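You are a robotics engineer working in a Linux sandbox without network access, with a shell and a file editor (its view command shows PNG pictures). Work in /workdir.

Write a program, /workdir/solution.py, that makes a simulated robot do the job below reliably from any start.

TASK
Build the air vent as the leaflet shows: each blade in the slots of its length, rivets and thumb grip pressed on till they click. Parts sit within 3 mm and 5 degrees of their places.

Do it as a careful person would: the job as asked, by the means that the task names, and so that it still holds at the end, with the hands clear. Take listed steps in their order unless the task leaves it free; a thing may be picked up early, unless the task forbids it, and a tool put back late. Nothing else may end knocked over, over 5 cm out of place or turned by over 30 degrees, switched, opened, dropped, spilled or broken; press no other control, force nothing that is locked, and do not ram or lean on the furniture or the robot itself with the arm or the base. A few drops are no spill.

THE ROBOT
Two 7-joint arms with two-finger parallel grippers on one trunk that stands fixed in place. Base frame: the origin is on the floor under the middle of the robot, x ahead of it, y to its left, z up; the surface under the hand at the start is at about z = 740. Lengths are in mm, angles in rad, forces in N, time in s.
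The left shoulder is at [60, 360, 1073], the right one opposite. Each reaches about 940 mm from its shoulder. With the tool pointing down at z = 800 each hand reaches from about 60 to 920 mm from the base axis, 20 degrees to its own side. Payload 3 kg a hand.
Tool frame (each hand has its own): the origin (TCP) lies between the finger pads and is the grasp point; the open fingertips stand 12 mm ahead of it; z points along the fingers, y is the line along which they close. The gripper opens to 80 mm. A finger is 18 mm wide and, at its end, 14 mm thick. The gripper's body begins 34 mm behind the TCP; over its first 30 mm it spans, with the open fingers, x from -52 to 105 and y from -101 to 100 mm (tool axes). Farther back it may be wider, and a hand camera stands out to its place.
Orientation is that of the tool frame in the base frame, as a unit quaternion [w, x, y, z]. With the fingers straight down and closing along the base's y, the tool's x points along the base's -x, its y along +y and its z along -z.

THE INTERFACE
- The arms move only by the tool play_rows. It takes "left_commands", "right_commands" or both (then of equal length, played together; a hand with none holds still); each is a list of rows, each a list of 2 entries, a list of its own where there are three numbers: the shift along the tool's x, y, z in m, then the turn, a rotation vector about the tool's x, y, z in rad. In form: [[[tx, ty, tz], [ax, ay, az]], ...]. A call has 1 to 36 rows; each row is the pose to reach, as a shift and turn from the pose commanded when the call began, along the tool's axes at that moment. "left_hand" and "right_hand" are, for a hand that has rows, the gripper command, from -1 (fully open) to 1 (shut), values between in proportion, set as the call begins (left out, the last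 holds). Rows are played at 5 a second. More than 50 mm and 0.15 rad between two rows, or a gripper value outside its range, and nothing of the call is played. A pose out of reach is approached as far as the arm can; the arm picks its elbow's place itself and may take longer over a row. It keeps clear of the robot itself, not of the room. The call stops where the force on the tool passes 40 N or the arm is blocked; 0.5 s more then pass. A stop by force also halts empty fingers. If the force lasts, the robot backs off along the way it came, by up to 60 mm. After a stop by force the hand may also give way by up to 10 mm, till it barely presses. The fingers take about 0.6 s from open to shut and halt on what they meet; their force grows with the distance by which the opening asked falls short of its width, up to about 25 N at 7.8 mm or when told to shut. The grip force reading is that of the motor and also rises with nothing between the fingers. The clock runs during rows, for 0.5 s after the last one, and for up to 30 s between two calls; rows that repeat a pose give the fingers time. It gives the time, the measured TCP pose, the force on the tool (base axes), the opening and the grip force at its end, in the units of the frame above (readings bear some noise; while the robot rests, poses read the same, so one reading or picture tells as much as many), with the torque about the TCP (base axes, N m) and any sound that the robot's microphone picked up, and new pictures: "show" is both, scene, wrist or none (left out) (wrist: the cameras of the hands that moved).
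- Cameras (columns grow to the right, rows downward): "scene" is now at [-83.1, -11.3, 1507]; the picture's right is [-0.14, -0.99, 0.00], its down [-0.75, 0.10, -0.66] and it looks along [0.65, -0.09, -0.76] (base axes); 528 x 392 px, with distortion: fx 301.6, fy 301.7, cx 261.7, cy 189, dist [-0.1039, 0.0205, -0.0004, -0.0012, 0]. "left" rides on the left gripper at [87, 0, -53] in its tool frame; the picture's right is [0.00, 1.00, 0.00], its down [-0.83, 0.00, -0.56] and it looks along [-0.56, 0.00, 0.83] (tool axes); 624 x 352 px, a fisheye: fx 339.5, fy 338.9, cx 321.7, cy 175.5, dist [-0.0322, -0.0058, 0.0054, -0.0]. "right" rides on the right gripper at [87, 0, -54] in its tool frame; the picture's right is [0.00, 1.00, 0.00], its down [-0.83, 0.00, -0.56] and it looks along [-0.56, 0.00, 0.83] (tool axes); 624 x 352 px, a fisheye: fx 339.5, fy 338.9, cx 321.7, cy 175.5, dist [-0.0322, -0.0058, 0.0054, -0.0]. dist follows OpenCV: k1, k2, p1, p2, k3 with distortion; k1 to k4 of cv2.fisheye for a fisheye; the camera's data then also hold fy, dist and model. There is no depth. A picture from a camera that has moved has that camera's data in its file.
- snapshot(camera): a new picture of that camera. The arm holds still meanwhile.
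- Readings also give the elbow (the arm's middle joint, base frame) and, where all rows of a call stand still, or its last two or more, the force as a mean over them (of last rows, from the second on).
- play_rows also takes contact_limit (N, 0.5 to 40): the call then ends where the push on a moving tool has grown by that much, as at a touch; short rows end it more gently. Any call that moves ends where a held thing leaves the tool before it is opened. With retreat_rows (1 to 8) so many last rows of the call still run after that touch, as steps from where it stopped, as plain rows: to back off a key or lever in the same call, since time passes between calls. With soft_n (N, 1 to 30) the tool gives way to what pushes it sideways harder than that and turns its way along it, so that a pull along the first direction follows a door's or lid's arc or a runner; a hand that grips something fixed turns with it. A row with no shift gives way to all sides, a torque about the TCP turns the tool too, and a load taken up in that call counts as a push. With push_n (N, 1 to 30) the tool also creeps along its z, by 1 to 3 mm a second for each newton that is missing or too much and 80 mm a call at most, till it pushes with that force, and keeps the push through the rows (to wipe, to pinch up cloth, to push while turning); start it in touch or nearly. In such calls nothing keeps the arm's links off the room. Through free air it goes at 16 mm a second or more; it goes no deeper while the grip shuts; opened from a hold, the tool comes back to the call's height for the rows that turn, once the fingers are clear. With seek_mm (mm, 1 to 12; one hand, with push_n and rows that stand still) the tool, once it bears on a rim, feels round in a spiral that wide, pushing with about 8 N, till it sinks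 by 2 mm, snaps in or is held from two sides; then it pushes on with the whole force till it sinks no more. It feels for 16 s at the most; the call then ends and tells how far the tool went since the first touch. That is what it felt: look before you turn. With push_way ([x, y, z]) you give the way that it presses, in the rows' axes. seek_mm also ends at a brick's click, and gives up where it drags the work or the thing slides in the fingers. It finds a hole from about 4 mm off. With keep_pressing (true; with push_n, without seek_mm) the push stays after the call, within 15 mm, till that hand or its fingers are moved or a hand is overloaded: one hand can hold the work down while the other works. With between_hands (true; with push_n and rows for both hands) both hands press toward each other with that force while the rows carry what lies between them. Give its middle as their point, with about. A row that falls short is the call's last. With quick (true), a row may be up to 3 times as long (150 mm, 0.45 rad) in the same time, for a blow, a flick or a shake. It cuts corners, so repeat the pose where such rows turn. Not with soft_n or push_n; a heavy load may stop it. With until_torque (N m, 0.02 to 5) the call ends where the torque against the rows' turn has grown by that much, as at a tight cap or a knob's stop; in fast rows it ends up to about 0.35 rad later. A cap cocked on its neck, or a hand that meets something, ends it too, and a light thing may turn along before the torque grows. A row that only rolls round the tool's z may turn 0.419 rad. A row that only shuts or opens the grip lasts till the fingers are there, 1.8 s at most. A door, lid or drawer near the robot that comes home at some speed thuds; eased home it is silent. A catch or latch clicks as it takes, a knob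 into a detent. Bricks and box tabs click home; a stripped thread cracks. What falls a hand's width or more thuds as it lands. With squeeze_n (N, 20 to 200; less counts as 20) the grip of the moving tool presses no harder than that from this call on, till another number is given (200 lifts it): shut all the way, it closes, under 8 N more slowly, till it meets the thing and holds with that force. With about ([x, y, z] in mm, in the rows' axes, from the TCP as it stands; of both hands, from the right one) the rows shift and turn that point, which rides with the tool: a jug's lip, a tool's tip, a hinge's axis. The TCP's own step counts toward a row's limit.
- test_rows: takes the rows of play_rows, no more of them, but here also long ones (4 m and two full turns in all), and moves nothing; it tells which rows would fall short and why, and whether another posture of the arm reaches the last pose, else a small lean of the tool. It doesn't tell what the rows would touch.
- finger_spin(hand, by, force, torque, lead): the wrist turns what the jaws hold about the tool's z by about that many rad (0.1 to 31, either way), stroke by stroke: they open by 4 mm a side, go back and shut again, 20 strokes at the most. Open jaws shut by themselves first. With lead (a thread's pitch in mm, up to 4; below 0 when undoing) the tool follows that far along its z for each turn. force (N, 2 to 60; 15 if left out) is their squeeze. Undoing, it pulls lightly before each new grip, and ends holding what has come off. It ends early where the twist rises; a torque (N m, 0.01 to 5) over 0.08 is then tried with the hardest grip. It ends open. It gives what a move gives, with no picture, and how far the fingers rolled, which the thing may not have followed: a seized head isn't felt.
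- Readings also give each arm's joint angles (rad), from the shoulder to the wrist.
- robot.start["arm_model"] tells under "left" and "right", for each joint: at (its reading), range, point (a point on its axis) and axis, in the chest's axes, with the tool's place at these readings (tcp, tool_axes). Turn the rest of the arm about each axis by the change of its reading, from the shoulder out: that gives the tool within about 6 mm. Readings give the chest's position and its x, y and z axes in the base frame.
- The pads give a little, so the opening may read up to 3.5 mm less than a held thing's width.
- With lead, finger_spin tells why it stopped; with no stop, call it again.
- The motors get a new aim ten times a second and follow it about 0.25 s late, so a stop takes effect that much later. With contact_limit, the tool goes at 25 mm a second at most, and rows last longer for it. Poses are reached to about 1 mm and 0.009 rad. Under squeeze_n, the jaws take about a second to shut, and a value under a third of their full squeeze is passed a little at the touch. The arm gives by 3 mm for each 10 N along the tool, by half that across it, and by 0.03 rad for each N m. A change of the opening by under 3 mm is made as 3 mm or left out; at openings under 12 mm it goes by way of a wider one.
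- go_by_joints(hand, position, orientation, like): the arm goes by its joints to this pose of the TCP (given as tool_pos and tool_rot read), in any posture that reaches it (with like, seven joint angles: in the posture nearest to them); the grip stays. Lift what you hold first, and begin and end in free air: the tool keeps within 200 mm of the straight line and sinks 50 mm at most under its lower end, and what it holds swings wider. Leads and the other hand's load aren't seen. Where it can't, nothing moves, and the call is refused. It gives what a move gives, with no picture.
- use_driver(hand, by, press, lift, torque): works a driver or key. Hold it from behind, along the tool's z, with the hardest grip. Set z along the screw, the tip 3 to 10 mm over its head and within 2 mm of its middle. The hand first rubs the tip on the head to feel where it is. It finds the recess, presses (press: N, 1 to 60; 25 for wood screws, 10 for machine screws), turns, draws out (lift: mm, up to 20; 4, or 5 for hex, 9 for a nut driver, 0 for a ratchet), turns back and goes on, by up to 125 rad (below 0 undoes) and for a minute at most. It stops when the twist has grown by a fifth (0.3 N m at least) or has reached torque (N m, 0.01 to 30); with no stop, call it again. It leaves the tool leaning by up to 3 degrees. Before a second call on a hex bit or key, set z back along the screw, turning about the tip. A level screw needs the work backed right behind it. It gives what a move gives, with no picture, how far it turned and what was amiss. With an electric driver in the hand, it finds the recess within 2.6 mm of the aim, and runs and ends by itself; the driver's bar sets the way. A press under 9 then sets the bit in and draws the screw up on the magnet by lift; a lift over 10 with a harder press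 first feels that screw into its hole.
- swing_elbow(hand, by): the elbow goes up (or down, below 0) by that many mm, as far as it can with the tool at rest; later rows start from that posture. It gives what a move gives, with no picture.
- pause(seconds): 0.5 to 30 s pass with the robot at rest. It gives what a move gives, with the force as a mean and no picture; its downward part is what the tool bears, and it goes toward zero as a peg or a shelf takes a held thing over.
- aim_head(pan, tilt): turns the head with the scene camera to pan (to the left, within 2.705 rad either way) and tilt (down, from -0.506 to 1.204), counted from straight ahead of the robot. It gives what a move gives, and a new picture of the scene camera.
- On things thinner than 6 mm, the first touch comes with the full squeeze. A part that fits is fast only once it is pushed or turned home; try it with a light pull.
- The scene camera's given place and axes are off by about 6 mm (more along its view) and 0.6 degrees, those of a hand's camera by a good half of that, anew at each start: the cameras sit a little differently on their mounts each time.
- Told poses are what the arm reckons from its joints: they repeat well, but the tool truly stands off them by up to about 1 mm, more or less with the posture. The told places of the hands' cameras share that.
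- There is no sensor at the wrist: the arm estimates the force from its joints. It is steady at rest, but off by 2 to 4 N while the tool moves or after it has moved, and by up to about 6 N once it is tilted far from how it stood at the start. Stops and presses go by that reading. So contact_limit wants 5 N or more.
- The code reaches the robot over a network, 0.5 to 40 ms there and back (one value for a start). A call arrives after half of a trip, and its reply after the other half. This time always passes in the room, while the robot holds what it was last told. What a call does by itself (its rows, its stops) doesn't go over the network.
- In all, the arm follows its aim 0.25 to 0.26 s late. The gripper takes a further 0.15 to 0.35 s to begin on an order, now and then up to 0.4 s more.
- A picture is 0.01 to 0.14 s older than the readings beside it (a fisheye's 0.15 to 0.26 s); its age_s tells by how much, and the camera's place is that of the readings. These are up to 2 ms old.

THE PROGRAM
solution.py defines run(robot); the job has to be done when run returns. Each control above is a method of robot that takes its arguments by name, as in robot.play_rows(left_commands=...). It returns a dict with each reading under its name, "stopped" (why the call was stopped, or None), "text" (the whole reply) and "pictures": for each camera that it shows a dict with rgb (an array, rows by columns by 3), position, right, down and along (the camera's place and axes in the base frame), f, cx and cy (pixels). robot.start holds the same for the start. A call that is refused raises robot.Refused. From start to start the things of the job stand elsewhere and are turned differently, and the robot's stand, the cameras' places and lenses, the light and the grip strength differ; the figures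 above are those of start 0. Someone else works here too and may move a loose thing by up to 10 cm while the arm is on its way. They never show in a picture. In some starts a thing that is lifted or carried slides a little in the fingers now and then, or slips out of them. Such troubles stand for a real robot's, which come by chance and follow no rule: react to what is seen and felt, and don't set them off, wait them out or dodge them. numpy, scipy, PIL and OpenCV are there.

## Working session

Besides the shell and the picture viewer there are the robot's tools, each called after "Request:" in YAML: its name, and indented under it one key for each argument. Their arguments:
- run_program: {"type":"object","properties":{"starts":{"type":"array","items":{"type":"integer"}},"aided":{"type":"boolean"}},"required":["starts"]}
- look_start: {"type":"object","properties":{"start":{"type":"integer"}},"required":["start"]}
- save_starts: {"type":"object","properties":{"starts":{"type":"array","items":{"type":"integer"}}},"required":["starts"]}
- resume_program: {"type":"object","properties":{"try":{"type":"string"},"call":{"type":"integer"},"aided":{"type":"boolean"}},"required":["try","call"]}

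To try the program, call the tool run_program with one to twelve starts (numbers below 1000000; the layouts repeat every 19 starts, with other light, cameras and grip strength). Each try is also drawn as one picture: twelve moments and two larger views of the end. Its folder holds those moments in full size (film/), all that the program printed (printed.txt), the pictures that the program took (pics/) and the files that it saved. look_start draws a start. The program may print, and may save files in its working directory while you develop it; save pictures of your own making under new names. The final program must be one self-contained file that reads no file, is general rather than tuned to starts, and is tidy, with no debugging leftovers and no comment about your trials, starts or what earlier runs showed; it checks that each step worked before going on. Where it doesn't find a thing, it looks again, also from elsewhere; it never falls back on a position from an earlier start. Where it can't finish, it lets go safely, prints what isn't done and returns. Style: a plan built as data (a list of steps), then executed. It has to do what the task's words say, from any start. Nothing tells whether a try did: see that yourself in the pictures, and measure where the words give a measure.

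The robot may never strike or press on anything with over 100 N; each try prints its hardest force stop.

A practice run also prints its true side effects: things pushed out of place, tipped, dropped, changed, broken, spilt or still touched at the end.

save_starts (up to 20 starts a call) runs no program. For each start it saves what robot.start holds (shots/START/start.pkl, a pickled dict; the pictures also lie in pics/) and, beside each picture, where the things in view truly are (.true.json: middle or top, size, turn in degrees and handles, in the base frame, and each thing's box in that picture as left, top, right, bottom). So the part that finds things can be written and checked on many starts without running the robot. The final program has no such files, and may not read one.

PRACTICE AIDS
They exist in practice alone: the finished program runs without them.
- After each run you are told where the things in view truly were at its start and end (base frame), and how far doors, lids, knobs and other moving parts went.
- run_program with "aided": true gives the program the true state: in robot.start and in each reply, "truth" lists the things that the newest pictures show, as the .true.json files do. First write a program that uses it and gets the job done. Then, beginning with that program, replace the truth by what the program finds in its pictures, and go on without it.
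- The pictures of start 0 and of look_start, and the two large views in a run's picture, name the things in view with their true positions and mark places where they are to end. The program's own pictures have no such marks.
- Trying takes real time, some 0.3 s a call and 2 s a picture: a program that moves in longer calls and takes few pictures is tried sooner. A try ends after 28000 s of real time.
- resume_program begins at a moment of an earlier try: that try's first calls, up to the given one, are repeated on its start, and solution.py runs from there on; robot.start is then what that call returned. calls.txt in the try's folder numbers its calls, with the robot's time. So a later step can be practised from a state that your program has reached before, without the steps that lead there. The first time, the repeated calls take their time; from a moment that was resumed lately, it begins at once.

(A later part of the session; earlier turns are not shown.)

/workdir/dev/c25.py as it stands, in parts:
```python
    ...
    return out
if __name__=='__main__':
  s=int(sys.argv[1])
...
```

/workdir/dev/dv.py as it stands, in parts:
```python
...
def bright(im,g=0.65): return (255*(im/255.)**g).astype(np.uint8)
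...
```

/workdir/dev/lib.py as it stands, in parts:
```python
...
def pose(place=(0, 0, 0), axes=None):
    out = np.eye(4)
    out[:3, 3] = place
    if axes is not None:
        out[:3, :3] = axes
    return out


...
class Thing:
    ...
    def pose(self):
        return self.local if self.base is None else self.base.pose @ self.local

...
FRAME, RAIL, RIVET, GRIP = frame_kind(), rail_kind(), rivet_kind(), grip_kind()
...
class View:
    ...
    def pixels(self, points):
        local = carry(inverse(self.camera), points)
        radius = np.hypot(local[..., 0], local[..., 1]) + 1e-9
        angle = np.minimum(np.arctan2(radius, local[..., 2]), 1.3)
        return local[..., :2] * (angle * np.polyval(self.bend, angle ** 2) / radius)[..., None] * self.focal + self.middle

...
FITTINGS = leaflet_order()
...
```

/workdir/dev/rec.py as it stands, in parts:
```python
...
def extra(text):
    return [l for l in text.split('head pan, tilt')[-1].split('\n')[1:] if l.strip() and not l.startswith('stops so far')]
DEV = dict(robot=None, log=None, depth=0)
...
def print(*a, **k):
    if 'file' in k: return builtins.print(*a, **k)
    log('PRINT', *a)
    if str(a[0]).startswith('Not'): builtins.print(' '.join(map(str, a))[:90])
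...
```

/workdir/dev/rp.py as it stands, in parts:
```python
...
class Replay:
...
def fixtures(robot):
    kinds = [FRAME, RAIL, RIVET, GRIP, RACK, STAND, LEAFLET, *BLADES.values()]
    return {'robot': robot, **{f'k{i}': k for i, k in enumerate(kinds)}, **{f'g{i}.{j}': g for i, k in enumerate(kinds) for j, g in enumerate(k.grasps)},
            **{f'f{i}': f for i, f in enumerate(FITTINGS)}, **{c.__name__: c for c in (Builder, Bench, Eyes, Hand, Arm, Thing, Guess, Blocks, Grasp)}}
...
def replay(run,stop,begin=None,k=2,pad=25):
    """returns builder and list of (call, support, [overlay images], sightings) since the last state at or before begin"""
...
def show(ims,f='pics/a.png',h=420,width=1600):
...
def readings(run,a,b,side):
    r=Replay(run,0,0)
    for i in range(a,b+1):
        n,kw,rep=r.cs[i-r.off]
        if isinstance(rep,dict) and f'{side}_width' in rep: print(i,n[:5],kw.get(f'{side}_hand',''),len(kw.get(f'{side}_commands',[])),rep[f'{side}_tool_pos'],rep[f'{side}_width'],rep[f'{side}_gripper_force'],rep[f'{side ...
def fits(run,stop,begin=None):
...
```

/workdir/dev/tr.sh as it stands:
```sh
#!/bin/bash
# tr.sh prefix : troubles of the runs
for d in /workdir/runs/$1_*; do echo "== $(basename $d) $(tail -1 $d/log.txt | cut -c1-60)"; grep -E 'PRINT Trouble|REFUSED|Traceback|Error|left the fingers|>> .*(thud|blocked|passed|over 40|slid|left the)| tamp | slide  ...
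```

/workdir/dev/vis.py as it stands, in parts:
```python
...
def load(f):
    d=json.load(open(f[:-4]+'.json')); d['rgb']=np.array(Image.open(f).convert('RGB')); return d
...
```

Request:
run_program:
  starts: [100,101,102,103,104,105,106,107,108,109,110,111]
  aided: true

```text
start 100: the program ran to its end; ended at 291 s after 169 calls; force stops 0; side effects: none; picture: runs/023_start100/film.png
truly, at the start (base frame, mm): vent frame middle [580.0, 20.0, 750.0], turned -90.0 degrees; black vent blade middle [503.0, 292.0, 758.0], turned -86.0 degrees; black vent blade middle [425.0, 287.0, 758.0], turned -86.0 degrees; black vent blade middle [555.0, 296.0, 758.0], turned -86.0 degrees; silver vent blade middle [477.0, 290.0, 760.0], turned -86.0 degrees; black vent blade middle [399.0, 285.0, 758.0], turned -86.0 degrees; black vent blade middle [529.0, 294.0, 758.0], turned -86.0 degrees; black vent blade middle [451.0, 289.0, 758.0], turned -86.0 degrees; keeper rail middle [372.0, -48.0, 744.0], turned -114.0 degrees; keeper rail middle [561.0, -166.0, 744.0], turned 81.0 degrees; push rivet middle [639.0, -232.0, 746.0], turned 169.0 degrees; push rivet middle [707.0, 35.0, 746.0], turned 151.0 degrees; push rivet middle [416.0, -227.0, 746.0], turned -86.0 degrees; push rivet middle [748.0, -237.0, 746.0], turned 44.0 degrees; red thumb grip middle [469.0, -237.0, 746.0], turned 8.0 degrees; rivet stand middle [620.0, -270.0, 750.0], turned -90.0 degrees
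truly, at the end (base frame, mm): vent frame middle [581.0, 20.0, 750.0], turned -90.0 degrees; black vent blade middle [503.0, 292.0, 758.0], turned -86.0 degrees; black vent blade middle [425.0, 287.0, 758.0], turned -86.0 degrees; black vent blade middle [555.0, 296.0, 758.0], turned -86.0 degrees; silver vent blade middle [500.0, 255.0, 767.0], turned -87.0 degrees; black vent blade middle [601.0, 20.0, 752.0], turned -90.0 degrees; black vent blade middle [621.0, 20.0, 752.0], turned -90.0 degrees; black vent blade middle [641.0, 20.0, 752.0], turned -90.0 degrees; keeper rail middle [372.0, -48.0, 744.0], turned -114.0 degrees; keeper rail middle [561.0, -166.0, 744.0], turned 81.0 degrees; push rivet middle [639.0, -232.0, 746.0], turned 169.0 degrees; push rivet middle [707.0, 35.0, 746.0], turned 151.0 degrees; push rivet middle [416.0, -227.0, 746.0], turned -86.0 degrees; red thumb grip middle [469.0, -237.0, 746.0], turned 8.0 degrees

start 101: the program ran to its end; ended at 247 s after 155 calls; force stops 0; side effects: none; picture: runs/023_start101/film.png
truly, at the start (base frame, mm): vent frame middle [529.0, -41.0, 750.0], turned 2.0 degrees; black vent blade middle [624.0, 203.0, 758.0], turned -106.0 degrees; black vent blade middle [548.0, 224.0, 758.0], turned -106.0 degrees; black vent blade middle [674.0, 189.0, 758.0], turned -106.0 degrees; silver vent blade middle [599.0, 210.0, 760.0], turned -106.0 degrees; black vent blade middle [523.0, 231.0, 758.0], turned -106.0 degrees; black vent blade middle [649.0, 196.0, 758.0], turned -106.0 degrees; black vent blade middle [574.0, 217.0, 758.0], turned -106.0 degrees; keeper rail middle [502.0, -254.0, 744.0], turned -82.0 degrees; keeper rail middle [798.0, -328.0, 744.0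], turned 8.0 degrees; push rivet middle [445.0, -414.0, 746.0], turned -54.0 degrees; push rivet middle [400.0, -181.0, 746.0], turned -154.0 degrees; push rivet middle [686.0, -140.0, 746.0], turned 63.0 degrees; push rivet middle [671.0, -213.0, 746.0], turned -170.0 degrees; red thumb grip middle [331.0, -255.0, 746.0], turned 168.0 degrees; blade rack middle [599.0, 210.0, 748.0], turned -106.0 degrees
truly, at the end (base frame, mm): vent frame middle [529.0, -41.0, 750.0], turned 2.0 degrees; black vent blade middle [618.0, 204.0, 758.0], turned -105.0 degrees; black vent blade middle [542.0, 225.0, 758.0], turned -105.0 degrees; black vent blade middle [668.0, 191.0, 758.0], turned -105.0 degrees; silver vent blade middle [593.0, 211.0, 759.0], turned -105.0 degrees; black vent blade middle [517.0, 232.0, 758.0], turned -105.0 degrees; black vent blade middle [596.0, 104.0, 769.0], turned -129.0 degrees; black vent blade middle [550.0, 79.0, 750.0], turned -164.0 degrees; keeper rail middle [423.0, -48.0, 748.0], turned 14.0 degrees; keeper rail middle [798.0, -328.0, 744.0], turned 8.0 degrees; push rivet middle [445.0, -414.0, 746.0], turned -54.0 degrees; push rivet middle [400.0, -181.0, 746.0], turned -154.0 degrees; push rivet middle [686.0, -140.0, 746.0], turned 63.0 degrees; push rivet middle [671.0, -213.0, 746.0], turned -170.0 degrees; red thumb grip middle [331.0, -255.0, 746.0], turned 168.0 degrees

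start 102: the program ran to its end; ended at 300 s after 177 calls; force stops 0; side effects: none; picture: runs/023_start102/film.png
truly, at the start (base frame, mm): vent frame middle [461.0, -16.0, 750.0], turned 169.0 degrees; black vent blade middle [611.0, 217.0, 758.0], turned -117.0 degrees; black vent blade middle [541.0, 252.0, 758.0], turned -117.0 degrees; black vent blade middle [657.0, 194.0, 758.0], turned -117.0 degrees; silver vent blade middle [587.0, 229.0, 760.0], turned -117.0 degrees; black vent blade middle [518.0, 264.0, 758.0], turned -117.0 degrees; black vent blade middle [634.0, 205.0, 758.0], turned -117.0 degrees; black vent blade middle [564.0, 240.0, 758.0], turned -117.0 degrees; keeper rail middle [379.0, -172.0, 744.0], turned -88.0 degrees; keeper rail middle [328.0, -338.0, 744.0], turned 46.0 degrees; push rivet middle [636.0, -109.0, 746.0], turned 124.0 degrees; push rivet middle [504.0, -189.0, 746.0], turned -8.0 degrees; push rivet middle [515.0, -242.0, 746.0], turned -65.0 degrees; push rivet middle [769.0, -337.0, 746.0], turned 11.0 degrees; red thumb grip middle [610.0, -476.0, 746.0], turned -127.0 degrees; blade rack middle [587.0, 229.0, 748.0], turned -117.0 degrees
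truly, at the end (base frame, mm): vent frame middle [462.0, -18.0, 750.0], turned 169.0 degrees; black vent blade middle [612.0, 216.0, 758.0], turned -117.0 degrees; black vent blade middle [542.0, 252.0, 758.0], turned -117.0 degrees; black vent blade middle [658.0, 193.0, 758.0], turned -117.0 degrees; silver vent blade middle [553.0, 166.0, 754.0], turned -92.0 degrees; black vent blade middle [458.0, -38.0, 752.0], turned 169.0 degrees; black vent blade middle [455.0, -57.0, 752.0], turned 169.0 degrees; black vent blade middle [451.0, -77.0, 752.0], turned 169.0 degrees; keeper rail middle [379.0, -172.0, 744.0], turned -88.0 degrees; keeper rail middle [328.0, -338.0, 744.0], turned 46.0 degrees; push rivet middle [636.0, -109.0, 746.0], turned 124.0 degrees; push rivet middle [504.0, -189.0, 746.0], turned -8.0 degrees; push rivet middle [515.0, -242.0, 746.0], turned -65.0 degrees; red thumb grip middle [610.0, -476.0, 746.0], turned -127.0 degrees

start 103: the program ran to its end; ended at 371 s after 224 calls; force stops 0; side effects: none; picture: runs/023_start103/film.png
truly, at the start (base frame, mm): vent frame middle [605.0, -52.0, 750.0], turned -96.0 degrees; black vent blade middle [669.0, 228.0, 758.0], turned -91.0 degrees; black vent blade middle [591.0, 229.0, 758.0], turned -91.0 degrees; black vent blade middle [721.0, 228.0, 758.0], turned -91.0 degrees; silver vent blade middle [643.0, 229.0, 760.0], turned -91.0 degrees; black vent blade middle [565.0, 229.0, 758.0], turned -91.0 degrees; black vent blade middle [695.0, 228.0, 758.0], turned -91.0 degrees; black vent blade middle [617.0, 229.0, 758.0], turned -91.0 degrees; keeper rail middle [435.0, -100.0, 744.0], turned 145.0 degrees; keeper rail middle [360.0, -257.0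, 744.0], turned -61.0 degrees; push rivet middle [629.0, -261.0, 746.0], turned 163.0 degrees; push rivet middle [671.0, -439.0, 746.0], turned -166.0 degrees; push rivet middle [698.0, -398.0, 746.0], turned 27.0 degrees; push rivet middle [764.0, -361.0, 746.0], turned -145.0 degrees; red thumb grip middle [529.0, -378.0, 746.0], turned 75.0 degrees; rivet stand middle [620.0, -320.0, 750.0], turned -90.0 degrees
truly, at the end (base frame, mm): vent frame middle [607.0, -52.0, 750.0], turned -96.0 degrees; black vent blade middle [669.0, 228.0, 758.0], turned -91.0 degrees; black vent blade middle [591.0, 229.0, 758.0], turned -91.0 degrees; black vent blade middle [451.0, 100.0, 750.0], turned -180.0 degrees; silver vent blade middle [623.0, -12.0, 761.0], turned -95.0 degrees; black vent blade middle [626.0, -55.0, 752.0], turned -96.0 degrees; black vent blade middle [647.0, -56.0, 752.0], turned -96.0 degrees; black vent blade middle [666.0, -58.0, 752.0], turned -96.0 degrees; keeper rail middle [435.0, -100.0, 744.0], turned 145.0 degrees; keeper rail middle [360.0, -257.0, 744.0], turned -61.0 degrees; push rivet middle [629.0, -261.0, 746.0], turned 163.0 degrees; red thumb grip middle [529.0, -378.0, 746.0], turned 75.0 degrees

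start 104: the program ran to its end; ended at 431 s after 271 calls; force stops 0; side effects: none; picture: runs/023_start104/film.png
truly, at the start (base frame, mm): vent frame middle [570.0, -4.0, 750.0], turned 152.0 degrees; black vent blade middle [623.0, 241.0, 758.0], turned -110.0 degrees; black vent blade middle [550.0, 268.0, 758.0], turned -110.0 degrees; black vent blade middle [672.0, 223.0, 758.0], turned -110.0 degrees; silver vent blade middle [599.0, 250.0, 760.0], turned -110.0 degrees; black vent blade middle [526.0, 277.0, 758.0], turned -110.0 degrees; black vent blade middle [648.0, 232.0, 758.0], turned -110.0 degrees; black vent blade middle [574.0, 259.0, 758.0], turned -110.0 degrees; keeper rail middle [717.0, -202.0, 744.0], turned -64.0 degrees; keeper rail middle [439.0, -221.0, 744.0], turned 44.0 degrees; push rivet middle [697.0, -278.0, 746.0], turned 47.0 degrees; push rivet middle [688.0, -399.0, 746.0], turned 19.0 degrees; push rivet middle [851.0, -242.0, 746.0], turned 103.0 degrees; push rivet middle [743.0, -55.0, 746.0], turned 50.0 degrees; red thumb grip middle [917.0, -227.0, 746.0], turned 45.0 degrees; blade rack middle [599.0, 250.0, 748.0], turned -110.0 degrees
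truly, at the end (base frame, mm): vent frame middle [565.0, -6.0, 750.0], turned 152.0 degrees; black vent blade middle [623.0, 241.0, 758.0], turned -110.0 degrees; black vent blade middle [549.0, 268.0, 758.0], turned -110.0 degrees; black vent blade middle [672.0, 223.0, 758.0], turned -110.0 degrees; silver vent blade middle [598.0, 250.0, 760.0], turned -110.0 degrees; black vent blade middle [525.0, 277.0, 758.0], turned -110.0 degrees; black vent blade middle [647.0, 232.0, 758.0], turned -110.0 degrees; black vent blade middle [534.0, -65.0, 756.0], turned -23.0 degrees; keeper rail middle [717.0, -202.0, 744.0], turned -64.0 degrees; keeper rail middle [439.0, -221.0, 744.0], turned 44.0 degrees; push rivet middle [697.0, -278.0, 746.0], turned 47.0 degrees; push rivet middle [743.0, -55.0, 746.0], turned 50.0 degrees; blade rack middle [598.0, 250.0, 748.0], turned -110.0 degrees; rivet stand middle [720.0, -320.0, 750.0], turned -90.0 degrees; leaflet middle [915.0, 75.0, 873.0], turned -95.0 degrees

start 105: the program ran to its end; ended at 436 s after 264 calls; force stops 0; side effects: none; picture: runs/023_start105/film.png
truly, at the start (base frame, mm): vent frame middle [616.0, -72.0, 750.0], turned -96.0 degrees; black vent blade middle [578.0, 203.0, 758.0], turned -60.0 degrees; black vent blade middle [511.0, 164.0, 758.0], turned -60.0 degrees; black vent blade middle [623.0, 229.0, 758.0], turned -60.0 degrees; silver vent blade middle [556.0, 190.0, 760.0], turned -60.0 degrees; black vent blade middle [488.0, 151.0, 758.0], turned -60.0 degrees; black vent blade middle [601.0, 216.0, 758.0], turned -60.0 degrees; black vent blade middle [533.0, 177.0, 758.0], turned -60.0 degrees; keeper rail middle [628.0, -224.0, 744.0], turned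 -86.0 degrees; keeper rail middle [543.0, -478.0, 744.0], turned 35.0 degrees; push rivet middle [466.0, -154.0, 746.0], turned -55.0 degrees; push rivet middle [406.0, -164.0, 746.0], turned 84.0 degrees; push rivet middle [764.0, -226.0, 746.0], turned -98.0 degrees; push rivet middle [489.0, -319.0, 746.0], turned -128.0 degrees; red thumb grip middle [625.0, -305.0, 746.0], turned 95.0 degrees; blade rack middle [556.0, 190.0, 748.0], turned -60.0 degrees
truly, at the end (base frame, mm): vent frame middle [619.0, -72.0, 750.0], turned -96.0 degrees; black vent blade middle [599.0, 84.0, 754.0], turned -75.0 degrees; black vent blade middle [579.0, -68.0, 752.0], turned -96.0 degrees; black vent blade middle [600.0, -70.0, 752.0], turned -96.0 degrees; silver vent blade middle [620.0, -72.0, 754.0], turned -96.0 degrees; black vent blade middle [640.0, -74.0, 752.0], turned -96.0 degrees; black vent blade middle [659.0, -76.0, 752.0], turned -96.0 degrees; black vent blade middle [679.0, -77.0, 752.0], turned -96.0 degrees; keeper rail middle [628.0, -224.0, 744.0], turned -86.0 degrees; keeper rail middle [543.0, -478.0, 744.0], turned 35.0 degrees; push rivet middle [466.0, -154.0, 746.0], turned -55.0 degrees; push rivet middle [406.0, -164.0, 746.0], turned 84.0 degrees; push rivet middle [764.0, -226.0, 746.0], turned -98.0 degrees; push rivet middle [489.0, -319.0, 746.0], turned -128.0 degrees; red thumb grip middle [625.0, -305.0, 746.0], turned 95.0 degrees

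start 106: the program ran to its end; ended at 341 s after 189 calls; force stops 0; side effects: none; picture: runs/023_start106/film.png
truly, at the start (base frame, mm): vent frame middle [520.0, 33.0, 750.0], turned 174.0 degrees; black vent blade middle [512.0, 267.0, 758.0], turned -91.0 degrees; black vent blade middle [434.0, 269.0, 758.0], turned -91.0 degrees; black vent blade middle [564.0, 266.0, 758.0], turned -91.0 degrees; silver vent blade middle [486.0, 268.0, 760.0], turned -91.0 degrees; black vent blade middle [408.0, 270.0, 758.0], turned -91.0 degrees; black vent blade middle [538.0, 267.0, 758.0], turned -91.0 degrees; black vent blade middle [460.0, 268.0, 758.0], turned -91.0 degrees; keeper rail middle [391.0, -276.0, 744.0], turned 14.0 degrees; keeper rail middle [646.0, -169.0, 744.0], turned -95.0 degrees; push rivet middle [482.0, -387.0, 746.0], turned 5.0 degrees; push rivet middle [706.0, 30.0, 746.0], turned -122.0 degrees; push rivet middle [742.0, -309.0, 746.0], turned 45.0 degrees; push rivet middle [659.0, -354.0, 746.0], turned 131.0 degrees; red thumb grip middle [700.0, -25.0, 746.0], turned -171.0 degrees; blade rack middle [486.0, 268.0, 748.0], turned -91.0 degrees
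truly, at the end (base frame, mm): vent frame middle [520.0, 32.0, 750.0], turned 173.0 degrees; black vent blade middle [512.0, 267.0, 758.0], turned -91.0 degrees; black vent blade middle [435.0, 269.0, 758.0], turned -91.0 degrees; black vent blade middle [564.0, 266.0, 758.0], turned -91.0 degrees; silver vent blade middle [486.0, 268.0, 760.0], turned -91.0 degrees; black vent blade middle [481.0, 168.0, 757.0], turned -65.0 degrees; black vent blade middle [516.0, -8.0, 752.0], turned 173.0 degrees; black vent blade middle [513.0, -28.0, 752.0], turned -7.0 degrees; keeper rail middle [391.0, -276.0, 744.0], turned 14.0 degrees; keeper rail middle [636.0, 6.0, 744.0], turned -178.0 degrees; push rivet middle [482.0, -387.0, 746.0], turned 5.0 degrees; push rivet middle [706.0, 30.0, 746.0], turned -122.0 degrees; push rivet middle [742.0, -309.0, 746.0], turned 45.0 degrees; push rivet middle [659.0, -354.0, 746.0], turned 131.0 degrees; red thumb grip middle [700.0, -25.0, 746.0], turned -171.0 degrees

start 107: the program ran to its end; ended at 282 s after 168 calls; force stops 0; side effects: none; picture: runs/023_start107/film.png
truly, at the start (base frame, mm): vent frame middle [563.0, 69.0, 750.0], turned 4.0 degrees; black vent blade middle [653.0, 309.0, 758.0], turned -106.0 degrees; black vent blade middle [578.0, 331.0, 758.0], turned -106.0 degrees; black vent blade middle [703.0, 295.0, 758.0], turned -106.0 degrees; silver vent blade middle [628.0, 317.0, 760.0], turned -106.0 degrees; black vent blade middle [553.0, 338.0, 758.0], turned -106.0 degrees; black vent blade middle [678.0, 302.0, 758.0], turned -106.0 degrees; black vent blade middle [603.0, 324.0, 758.0], turned -106.0 degrees; keeper rail middle [602.0, -98.0, 744.0], turned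 -77.0 degrees; keeper rail middle [727.0, -11.0, 744.0], turned -177.0 degrees; push rivet middle [519.0, -266.0, 746.0], turned 113.0 degrees; push rivet middle [555.0, -220.0, 746.0], turned 178.0 degrees; push rivet middle [765.0, -143.0, 746.0], turned -94.0 degrees; push rivet middle [781.0, -385.0, 746.0], turned 154.0 degrees; red thumb grip middle [727.0, -169.0, 746.0], turned 135.0 degrees; blade rack middle [628.0, 317.0, 748.0], turned -106.0 degrees
truly, at the end (base frame, mm): vent frame middle [563.0, 69.0, 750.0], turned 4.0 degrees; black vent blade middle [653.0, 309.0, 758.0], turned -106.0 degrees; black vent blade middle [578.0, 331.0, 758.0], turned -106.0 degrees; black vent blade middle [703.0, 295.0, 758.0], turned -106.0 degrees; silver vent blade middle [628.0, 317.0, 760.0], turned -106.0 degrees; black vent blade middle [577.0, 213.0, 750.0], turned -31.0 degrees; black vent blade middle [595.0, 123.0, 756.0], turned -172.0 degrees; black vent blade middle [559.0, 129.0, 752.0], turned 4.0 degrees; keeper rail middle [482.0, 63.0, 759.0], turned 16.0 degrees; keeper rail middle [727.0, -11.0, 744.0], turned -177.0 degrees; push rivet middle [519.0, -266.0, 746.0], turned 113.0 degrees; push rivet middle [555.0, -220.0, 746.0], turned 178.0 degrees; push rivet middle [765.0, -143.0, 746.0], turned -94.0 degrees; red thumb grip middle [727.0, -169.0, 746.0], turned 135.0 degrees

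start 108: the program ran to its end; ended at 291 s after 171 calls; force stops 0; side effects: none; picture: runs/023_start108/film.png
truly, at the start (base frame, mm): vent frame middle [551.0, -83.0, 750.0], turned 176.0 degrees; black vent blade middle [467.0, 173.0, 758.0], turned -123.0 degrees; black vent blade middle [402.0, 215.0, 758.0], turned -123.0 degrees; black vent blade middle [511.0, 144.0, 758.0], turned -123.0 degrees; silver vent blade middle [445.0, 187.0, 760.0], turned -123.0 degrees; black vent blade middle [380.0, 229.0, 758.0], turned -123.0 degrees; black vent blade middle [489.0, 158.0, 758.0], turned -123.0 degrees; black vent blade middle [424.0, 201.0, 758.0], turned -123.0 degrees; keeper rail middle [660.0, -247.0, 744.0], turned -108.0 degrees; keeper rail middle [406.0, -322.0, 744.0], turned 124.0 degrees; push rivet middle [467.0, -239.0, 746.0], turned -74.0 degrees; push rivet middle [630.0, -488.0, 746.0], turned -86.0 degrees; push rivet middle [723.0, -330.0, 746.0], turned 19.0 degrees; push rivet middle [713.0, -123.0, 746.0], turned 134.0 degrees; red thumb grip middle [565.0, -475.0, 746.0], turned 55.0 degrees; rivet stand middle [620.0, -370.0, 750.0], turned -90.0 degrees
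truly, at the end (base frame, mm): vent frame middle [551.0, -83.0, 750.0], turned 176.0 degrees; black vent blade middle [467.0, 173.0, 758.0], turned -123.0 degrees; black vent blade middle [402.0, 215.0, 758.0], turned -123.0 degrees; black vent blade middle [511.0, 144.0, 758.0], turned -123.0 degrees; silver vent blade middle [445.0, 187.0, 760.0], turned -123.0 degrees; black vent blade middle [511.0, 67.0, 765.0], turned -62.0 degrees; black vent blade middle [551.0, -105.0, 756.0], turned 179.0 degrees; black vent blade middle [548.0, -143.0, 752.0], turned 176.0 degrees; keeper rail middle [639.0, -89.0, 759.0], turned 56.0 degrees; keeper rail middle [406.0, -322.0, 744.0], turned 124.0 degrees; push rivet middle [467.0, -239.0, 746.0], turned -74.0 degrees; push rivet middle [630.0, -488.0, 746.0], turned -86.0 degrees; push rivet middle [755.0, -85.0, 745.0], turned -162.0 degrees; red thumb grip middle [565.0, -475.0, 746.0], turned 55.0 degrees

start 109: the program ran to its end; ended at 234 s after 138 calls; force stops 0; side effects: none; picture: runs/023_start109/film.png
truly, at the start (base frame, mm): vent frame middle [638.0, -21.0, 750.0], turned 6.0 degrees; black vent blade middle [722.0, 251.0, 758.0], turned -55.0 degrees; black vent blade middle [658.0, 207.0, 758.0], turned -55.0 degrees; black vent blade middle [765.0, 280.0, 758.0], turned -55.0 degrees; silver vent blade middle [701.0, 236.0, 760.0], turned -55.0 degrees; black vent blade middle [637.0, 192.0, 758.0], turned -55.0 degrees; black vent blade middle [744.0, 266.0, 758.0], turned -55.0 degrees; black vent blade middle [680.0, 221.0, 758.0], turned -55.0 degrees; keeper rail middle [616.0, -163.0, 744.0], turned -94.0 degrees; keeper rail middle [841.0, -389.0, 744.0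], turned 77.0 degrees; push rivet middle [621.0, -254.0, 746.0], turned 94.0 degrees; push rivet middle [528.0, -274.0, 746.0], turned -120.0 degrees; push rivet middle [627.0, -382.0, 746.0], turned 46.0 degrees; push rivet middle [694.0, -267.0, 746.0], turned 32.0 degrees; red thumb grip middle [739.0, -172.0, 746.0], turned -83.0 degrees; rivet stand middle [720.0, -320.0, 750.0], turned -90.0 degrees
truly, at the end (base frame, mm): vent frame middle [638.0, -21.0, 750.0], turned 6.0 degrees; black vent blade middle [722.0, 251.0, 758.0], turned -55.0 degrees; black vent blade middle [658.0, 207.0, 758.0], turned -55.0 degrees; black vent blade middle [765.0, 280.0, 758.0], turned -55.0 degrees; silver vent blade middle [702.0, 237.0, 759.0], turned -55.0 degrees; black vent blade middle [637.0, 192.0, 758.0], turned -55.0 degrees; black vent blade middle [718.0, 179.0, 757.0], turned -52.0 degrees; black vent blade middle [641.0, 81.0, 742.0], turned 5.0 degrees; keeper rail middle [557.0, -29.0, 759.0], turned 17.0 degrees; keeper rail middle [841.0, -389.0, 744.0], turned 77.0 degrees; push rivet middle [621.0, -254.0, 746.0], turned 94.0 degrees; push rivet middle [528.0, -274.0, 746.0], turned -120.0 degrees; push rivet middle [627.0, -382.0, 746.0], turned 46.0 degrees; push rivet middle [694.0, -267.0, 746.0], turned 32.0 degrees; red thumb grip middle [739.0, -172.0, 746.0], turned -83.0 degrees

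start 110: the program ran to its end; ended at 278 s after 165 calls; force stops 0; side effects: none; picture: runs/023_start110/film.png
truly, at the start (base frame, mm): vent frame middle [497.0, 53.0, 750.0], turned 162.0 degrees; black vent blade middle [582.0, 285.0, 758.0], turned -89.0 degrees; black vent blade middle [504.0, 284.0, 758.0], turned -89.0 degrees; black vent blade middle [634.0, 286.0, 758.0], turned -89.0 degrees; silver vent blade middle [556.0, 285.0, 760.0], turned -89.0 degrees; black vent blade middle [478.0, 283.0, 758.0], turned -89.0 degrees; black vent blade middle [608.0, 286.0, 758.0], turned -89.0 degrees; black vent blade middle [530.0, 284.0, 758.0], turned -89.0 degrees; keeper rail middle [374.0, -107.0, 744.0], turned 88.0 degrees; keeper rail middle [700.0, 23.0, 744.0], turned 33.0 degrees; push rivet middle [659.0, -202.0, 746.0], turned -1.0 degrees; push rivet middle [653.0, -336.0, 746.0], turned -143.0 degrees; push rivet middle [588.0, -204.0, 746.0], turned 145.0 degrees; push rivet middle [583.0, -130.0, 746.0], turned 125.0 degrees; red thumb grip middle [516.0, -130.0, 746.0], turned 7.0 degrees; rivet stand middle [670.0, -270.0, 750.0], turned -90.0 degrees
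truly, at the end (base frame, mm): vent frame middle [496.0, 51.0, 750.0], turned 163.0 degrees; black vent blade middle [582.0, 286.0, 758.0], turned -88.0 degrees; black vent blade middle [504.0, 284.0, 758.0], turned -89.0 degrees; black vent blade middle [634.0, 287.0, 758.0], turned -89.0 degrees; silver vent blade middle [568.0, 215.0, 754.0], turned -65.0 degrees; black vent blade middle [498.0, 117.0, 753.0], turned -43.0 degrees; black vent blade middle [484.0, 12.0, 752.0], turned -17.0 degrees; black vent blade middle [478.0, -7.0, 752.0], turned -17.0 degrees; keeper rail middle [374.0, -107.0, 744.0], turned 88.0 degrees; keeper rail middle [700.0, 23.0, 744.0], turned 33.0 degrees; push rivet middle [659.0, -202.0, 746.0], turned -1.0 degrees; push rivet middle [588.0, -204.0, 746.0], turned 145.0 degrees; push rivet middle [583.0, -130.0, 746.0], turned 125.0 degrees; red thumb grip middle [516.0, -130.0, 746.0], turned 7.0 degrees

start 111: the program ran to its end; ended at 230 s after 141 calls; force stops 0; side effects: none; picture: runs/023_start111/film.png
truly, at the start (base frame, mm): vent frame middle [595.0, -29.0, 750.0], turned 77.0 degrees; black vent blade middle [533.0, 255.0, 758.0], turned -61.0 degrees; black vent blade middle [465.0, 217.0, 758.0], turned -61.0 degrees; black vent blade middle [578.0, 280.0, 758.0], turned -61.0 degrees; silver vent blade middle [510.0, 242.0, 760.0], turned -61.0 degrees; black vent blade middle [442.0, 204.0, 758.0], turned -61.0 degrees; black vent blade middle [556.0, 267.0, 758.0], turned -61.0 degrees; black vent blade middle [487.0, 229.0, 758.0], turned -61.0 degrees; keeper rail middle [551.0, -191.0, 744.0], turned -85.0 degrees; keeper rail middle [522.0, -458.0, 744.0], turned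 177.0 degrees; push rivet middle [443.0, 35.0, 746.0], turned -76.0 degrees; push rivet middle [471.0, -285.0, 746.0], turned -174.0 degrees; push rivet middle [864.0, -198.0, 746.0], turned -91.0 degrees; push rivet middle [772.0, -367.0, 746.0], turned -146.0 degrees; red thumb grip middle [350.0, -193.0, 746.0], turned 175.0 degrees; rivet stand middle [620.0, -320.0, 750.0], turned -90.0 degrees
truly, at the end (base frame, mm): vent frame middle [595.0, -29.0, 750.0], turned 77.0 degrees; black vent blade middle [533.0, 255.0, 758.0], turned -61.0 degrees; black vent blade middle [466.0, 217.0, 758.0], turned -61.0 degrees; black vent blade middle [578.0, 280.0, 758.0], turned -61.0 degrees; silver vent blade middle [510.0, 242.0, 760.0], turned -61.0 degrees; black vent blade middle [474.0, 161.0, 757.0], turned -50.0 degrees; black vent blade middle [565.0, 7.0, 751.0], turned -95.0 degrees; black vent blade middle [536.0, -16.0, 752.0], turned -102.0 degrees; keeper rail middle [551.0, -191.0, 744.0], turned -85.0 degrees; keeper rail middle [522.0, -458.0, 744.0], turned 177.0 degrees; push rivet middle [443.0, 35.0, 746.0], turned -76.0 degrees; push rivet middle [471.0, -285.0, 746.0], turned -174.0 degrees; red thumb grip middle [350.0, -193.0, 746.0], turned 175.0 degrees
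```

```bash
cd /workdir/dev && ./tr.sh 023 100 | head -60; cat > ds.py <<'E'
from rp import *
def fixtures2(robot): return {**fixtures(robot),'View':View}
def sample(f):
    fx=fixtures2(Replay.__new__(Replay))
    class Loader(pickle.Unpickler):
        def persistent_load(s,k): return fx[k]
    b,i,lost,was,share,views,truth=Loader(open(f,'rb')).load()
    for v in views: v.smooth=cv2.GaussianBlur(v.rgb.astype(np.float32),(0,0),0.65)
    return b,FITTINGS[i],lost,was,share,views,truth
FILES=sorted(glob.glob('/workdir/runs/02[3-9]_*/drop_*.pkl'))
def tag(f): return f.split('start')[1].replace('/drop_','.')[:-4]
def crop(v,c,w=150,h=105,k=1.05):
    p=v.pixels(c).astype(int); im=cv2.copyMakeBorder(bright(v.rgb,0.55),300,300,300,300,cv2.BORDER_CONSTANT)
    return im[p[1]+300-h:p[1]+300+h,p[0]+300-w:p[0]+300+w][::-1,::-1].copy()
if __name__=='__main__':
    ims=[]
    for f in FILES:
        b,fit_,lost,was,share,views,truth=sample(f)
        im=crop(views[0],lost.pose[:3,3],130,95); cv2.putText(im,f'{tag(f)} {share:.2f}',(3,14),0,0.5,(255,255,0),1); ims.append(im)
    show(ims,h=190,width=1590); print(len(ims))
E
python3 ds.py
```

```text
== 023_start100 169  END real 262 cpu 29 sim 291.3
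129 PRINT The black 169 mm blade has left the fingers.
154 PRINT The silver 161 mm blade has left the fingers.
== 023_start101 155  END real 223 cpu 27 sim 247.3
51 slide blade rack@(598.4,209.6,740.0 74.5) (588.8,212.2,740.0 74.5)
80 PRINT The black 185 mm blade has left the fingers.
106 PRINT The black 177 mm blade has left the fingers.
140 PRINT The keeper rail has left the fingers.
== 023_start102 177  END real 301 cpu 31 sim 300.0
134 PRINT The black 169 mm blade has left the fingers.
161 PRINT The silver 161 mm blade has left the fingers.
== 023_start103 224  END real 351 cpu 36 sim 371.0
156 PRINT The silver 161 mm blade has left the fingers.
180 the left arm has no clear way.
   x8
== 023_start104 271  END real 384 cpu 85 sim None
83 the black 185 mm blade is not in its seat.
136 the black 185 mm blade is nowhere to be seen.
144 there is no way to pick up the black 185 mm blade.
193 the black 185 mm blade is not where it was.
201 there is no way to pick up the black 185 mm blade.
   x2
259 the black 185 mm blade is not where it was.
   x2
== 023_start105 264  END real 396 cpu 41 sim 435.6
222 PRINT The black 145 mm blade has left the fingers.
249 PRINT The black 137 mm blade has left the fingers.
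== 023_start106 189  END real 300 cpu 31 sim 341.1
99 PRINT The black 177 mm blade has left the fingers.
126 PRINT The black 169 mm blade has left the fingers.
151 the keeper rail is not where it was.
174 PRINT The keeper rail has left the fingers.
== 023_start107 168  END real 256 cpu 30 sim 282.2
95 PRINT The black 177 mm blade has left the fingers.
121 PRINT The black 169 mm blade has left the fingers.
154 PRINT The keeper rail has left the fingers.
== 023_start108 171  END real 261 cpu 30 sim 291.4
96 PRINT The black 177 mm blade has left the fingers.
122 PRINT The black 169 mm blade has left the fingers.
157 PRINT The keeper rail has left the fingers.
== 023_start109 138  END real 203 cpu 27 sim 233.7
63 PRINT The black 185 mm blade has left the fingers.
89 PRINT The black 177 mm blade has left the fingers.
123 PRINT The keeper rail has left the fingers.
== 023_start110 165  END real 256 cpu 29 sim 277.8
123 PRINT The black 169 mm blade has left the fingers.
150 PRINT The silver 161 mm blade has left the fingers.
== 023_start111 141  END real 223 cpu 26 sim 230.5
98 PRINT The black 177 mm blade has left the fingers.
127 PRINT The black 169 mm blade has left the fingers.
27
```

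View /workdir/pics/a.png

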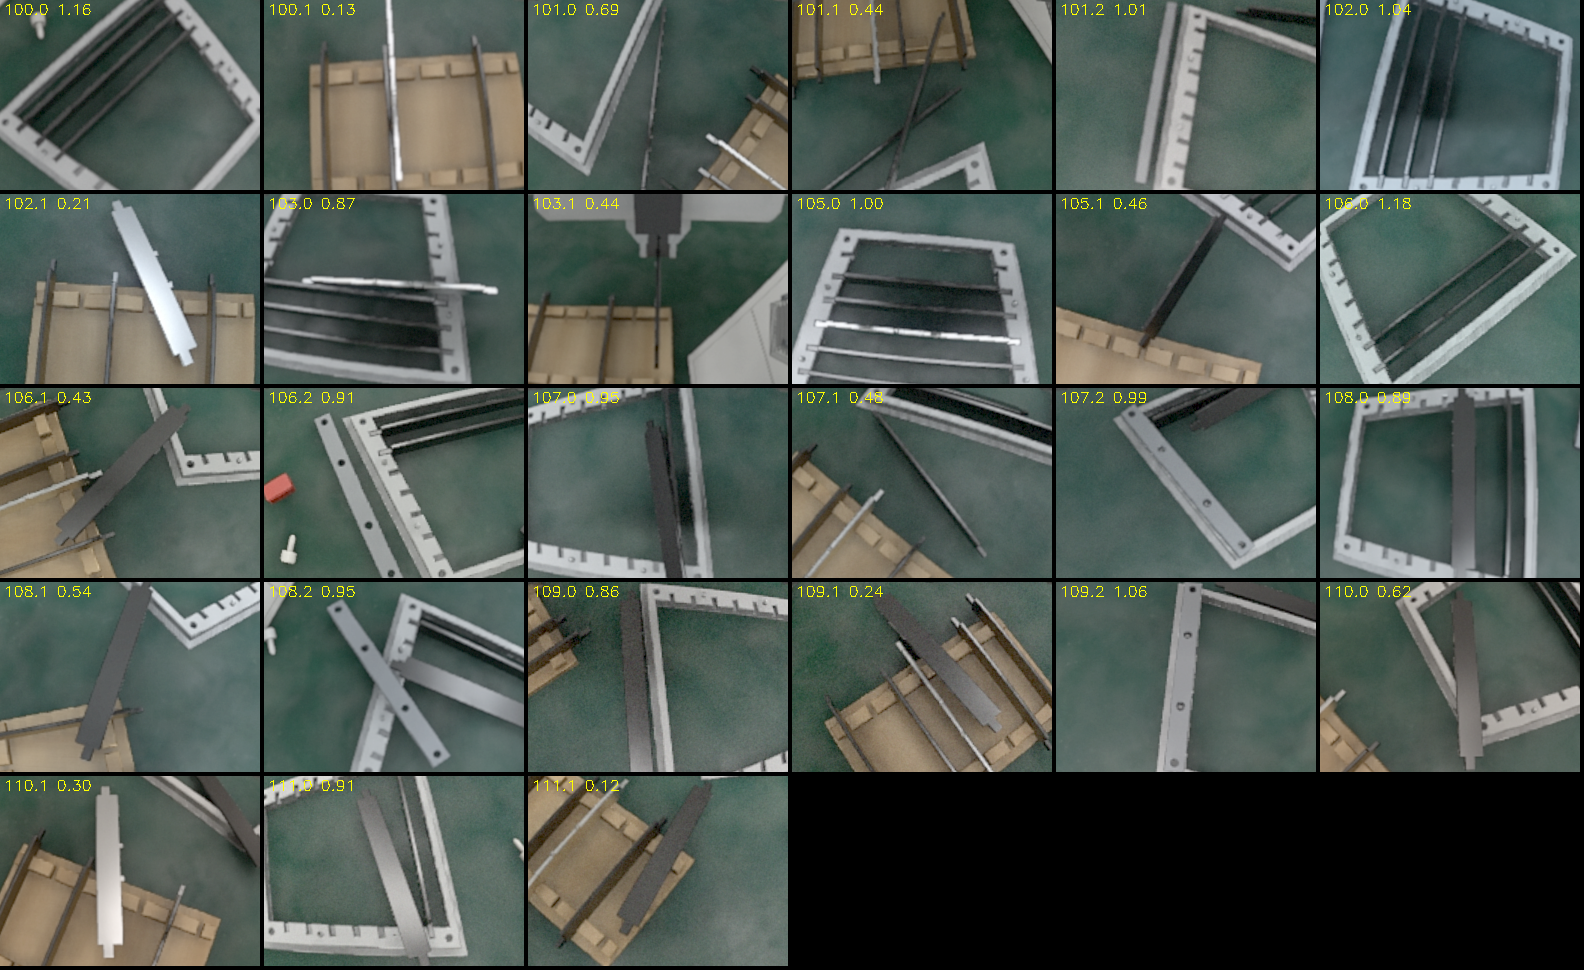

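```bash
cd /workdir && sed -n 8,34p runs/023_start104/log.txt | cut -c1-220; echo; tail -22 runs/023_start103/log.txt | cut -c1-200 | head -12
```

```text
51  sort_blades ['153', '177', '137', '161', '185', '145', '169'][[0.31 0.33 0.29 0.56 0.35 0.31 0.34] [0.4  0.36 0.4  0.69 0.4  0.43 0.43]]
51  pick left cost 0.2 w4 (583.7,281.6,773.1 70.3) tilt 0.00 black 185 mm blade@(575.4,258.5,758.0 70.3)
54   spot True black 185 mm blade@(575.5,261.0,758.0 70.1) 0.51/267
59  insert left cost 0.1 w4 (520.2,-43.1,768.1 151.8) tilt 0.00 black 185 mm blade
65    spot True frame@(570.0,-3.9,754.0 152.0) 0.92/1135
65   gauge_seat right (569.9,-3.9,754.1 152.0) slip [-0.2 -0.  -0.8  0.5 -0.5 -2.5] 0.70/437
71    spot True frame@(570.0,-3.9,754.0 152.0) 0.86/1044
71   gauge_seat right (569.9,-4.0,754.3 152.0) slip [-0.9  0.  -0.4 -0.4 -8.2 -2.3] 0.65/413 0.65/413
73    >> play_rows stopped in row 29 (left hand): the force on the tool changed by as much as was asked; the commanded pose now l [[0.3, 0.4, 0.4], [-0.8, 0.6, 0.9]]
74    >> play_rows stopped in row 7 (left hand): the force on the tool changed by as much as was asked; the commanded pose now li [[0.3, 0.3, 0.7], [-0.7, 0.6, 0.8]]
75   lower [ 3.2 -1.   3.   2.8 -6.4 10.6] force [-3.2 -5.   8.9] width 2.9
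83   settle black 185 mm blade@(538.4,-56.7,749.3 -28.6) black 185 mm blade 
83     spot True frame@(565.4,-6.7,754.0 151.9) 0.83/1258
83    misfit inf [   3.1    1.4   -2.7   15.9    1.3 3131.4] 0.29/602
83    TROUBLE in settle the black 185 mm blade is not in its seat
83  PRINT Trouble: the black 185 mm blade is not in its seat.
83  recover
85  locate black 185 mm blade@(533.7,-59.4,749.3 -28.7)
92   spot False black 185 mm blade@(533.7,-59.4,749.3 -28.7) 0.23/545 0.33/343 0.21/563 0.34/335 0.21/563
92   spot True frame@(565.9,-5.9,754.0 151.8) 0.80/1294
104   spot False black 185 mm blade@(561.2,-71.9,742.0 -27.4) 0.17/287 0.16/261 0.16/262
104   spot True frame@(565.6,-6.3,754.0 151.8) 0.83/1267
130   spot False black 185 mm blade@(561.0,-71.5,742.0 -27.4) 0.17/243 0.14/258 0.16/260
130   spot True frame@(565.5,-6.1,754.0 151.8) 0.84/1265
136   spot False black 185 mm blade@(1066.0,-746.5,750.0 -90.0) 0.37/468
136   TROUBLE in locate the black 185 mm blade is nowhere to be seen
136  PRINT Trouble: the black 185 mm blade is nowhere to be seen.

170  pick left cost 3.0 w4 (721.3,269.6,773.1 89.5) tilt 0.00 black 153 mm blade@(720.9,228.1,758.0 89.5)
174   spot True black 153 mm blade@(720.9,228.1,758.0 89.3) 0.80/232
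180  PRINT Trouble: the left arm has no clear way.
180  recover
183  PRINT Trouble: the left arm has no clear way.
183  recover
185  PRINT Trouble: the left arm has no clear way.
185  recover
187  PRINT Trouble: the left arm has no clear way.
187  recover
189  PRINT Trouble: the left arm has no clear way.
189  recover
```

```bash
cd /workdir/dev && python3 - <<'E'
from rp import *
readings('023_start104',59,79,'left')
r=Replay('023_start104',0,0)
for c in (73,74,75): print(c,{k:(v if not k.endswith('commands') else len(v)) for k,v in r.cs[c][1].items()},r.cs[c][2]['text'].split('head pan, tilt')[-1][:500])
b,got=replay('023_start104',84,52,k=2,pad=15)
print([(n,round(v,2)) for n,v,_,_ in got])
ims=[]
for n,v,im,S in got:
    if n in(54,71,83) and S[0].outline is not FRAME.outline: ims+=im
show(ims[:1]+ims[-4:],h=430)
E
```

```text
59 play_  9 [583.5, 284.6, 817.9] 2.9 24.0 [0.5, 0.0, 0.2] 101.0
60 go_by  0 [519.6, -43.1, 812.6] 2.9 24.3 [0.8, 0.4, 0.3] 104.4
61 go_by  0 [520.0, -42.6, 812.6] 2.9 23.7 [1.0, 0.2, 0.1] 108.0
62 pause  0 [520.0, -42.6, 812.7] 2.9 23.9 [0.9, 0.1, 0.2] 109.3
64 pause  0 [520.0, -42.6, 812.6] 2.9 23.7 [0.7, 0.2, 0.4] 110.7
66 play_  2 [520.3, -45.2, 812.6] 2.9 24.4 [0.9, 0.4, 1.3] 112.8
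67 play_  15 [520.0, -45.0, 782.7] 2.9 23.9 [0.4, -0.5, 0.5] 116.3
68 pause  0 [520.1, -45.0, 783.0] 2.9 24.4 [0.1, -0.3, 0.5] 117.6
70 pause  0 [520.1, -44.9, 783.0] 2.9 24.0 [0.0, -0.5, 0.5] 119.0
72 play_  1 [519.3, -45.0, 784.5] 2.9 24.3 [-0.1, -0.2, 0.6] 121.0
73 play_  33 [519.0, -44.7, 769.3] 2.9 23.7 [0.3, 0.4, 0.4] 127.4
74 play_  9 [518.9, -44.8, 769.0] 2.9 24.2 [0.3, 0.3, 0.7] 129.2
75 play_  1 [516.1, -44.5, 763.9] 2.9 24.0 [-3.2, -5.0, 8.9] 146.3
76 play_ 0.84 1 [515.9, -44.4, 763.8] 5.8 0.3 [0.6, -0.8, 0.1] 148.0
77 play_  1 [516.7, -42.2, 762.1] 6.1 1.0 [-0.1, -2.2, 3.7] 148.8
78 play_  9 [516.8, -41.2, 805.8] 5.8 0.1 [0.3, -0.6, -0.2] 151.1
79 play_ -1.0 1 [516.7, -41.1, 805.6] 79.8 0.1 [0.4, -0.6, -0.1] 152.6
73 {'left_commands': 33, 'contact_limit': 6} : [-0.047, 0.84]
stopped in row 29 (left hand): the force on the tool changed by as much as was asked; the commanded pose now lies on the row's line, as far along as the tool got
74 {'left_commands': 9, 'contact_limit': 6} : [-0.047, 0.84]
stopped in row 7 (left hand): the force on the tool changed by as much as was asked; the commanded pose now lies on the row's line, as far along as the tool got
75 {'left_commands': 1, 'push_n': 8, 'push_way': [-0.007278240181926002, -0.004362143950750373, 0.9999639988119605], 'seek_mm': 2.5} : [-0.047, 0.84]
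Trouble: the black 185 mm blade is not in its seat.
[(54, np.float32(0.51)), (65, np.float32(0.92)), (65, np.float32(0.7)), (71, np.float32(0.86)), (71, np.float32(0.65)), (71, np.float32(0.65)), (83, np.float32(0.83)), (83, np.float32(0.29))]
```

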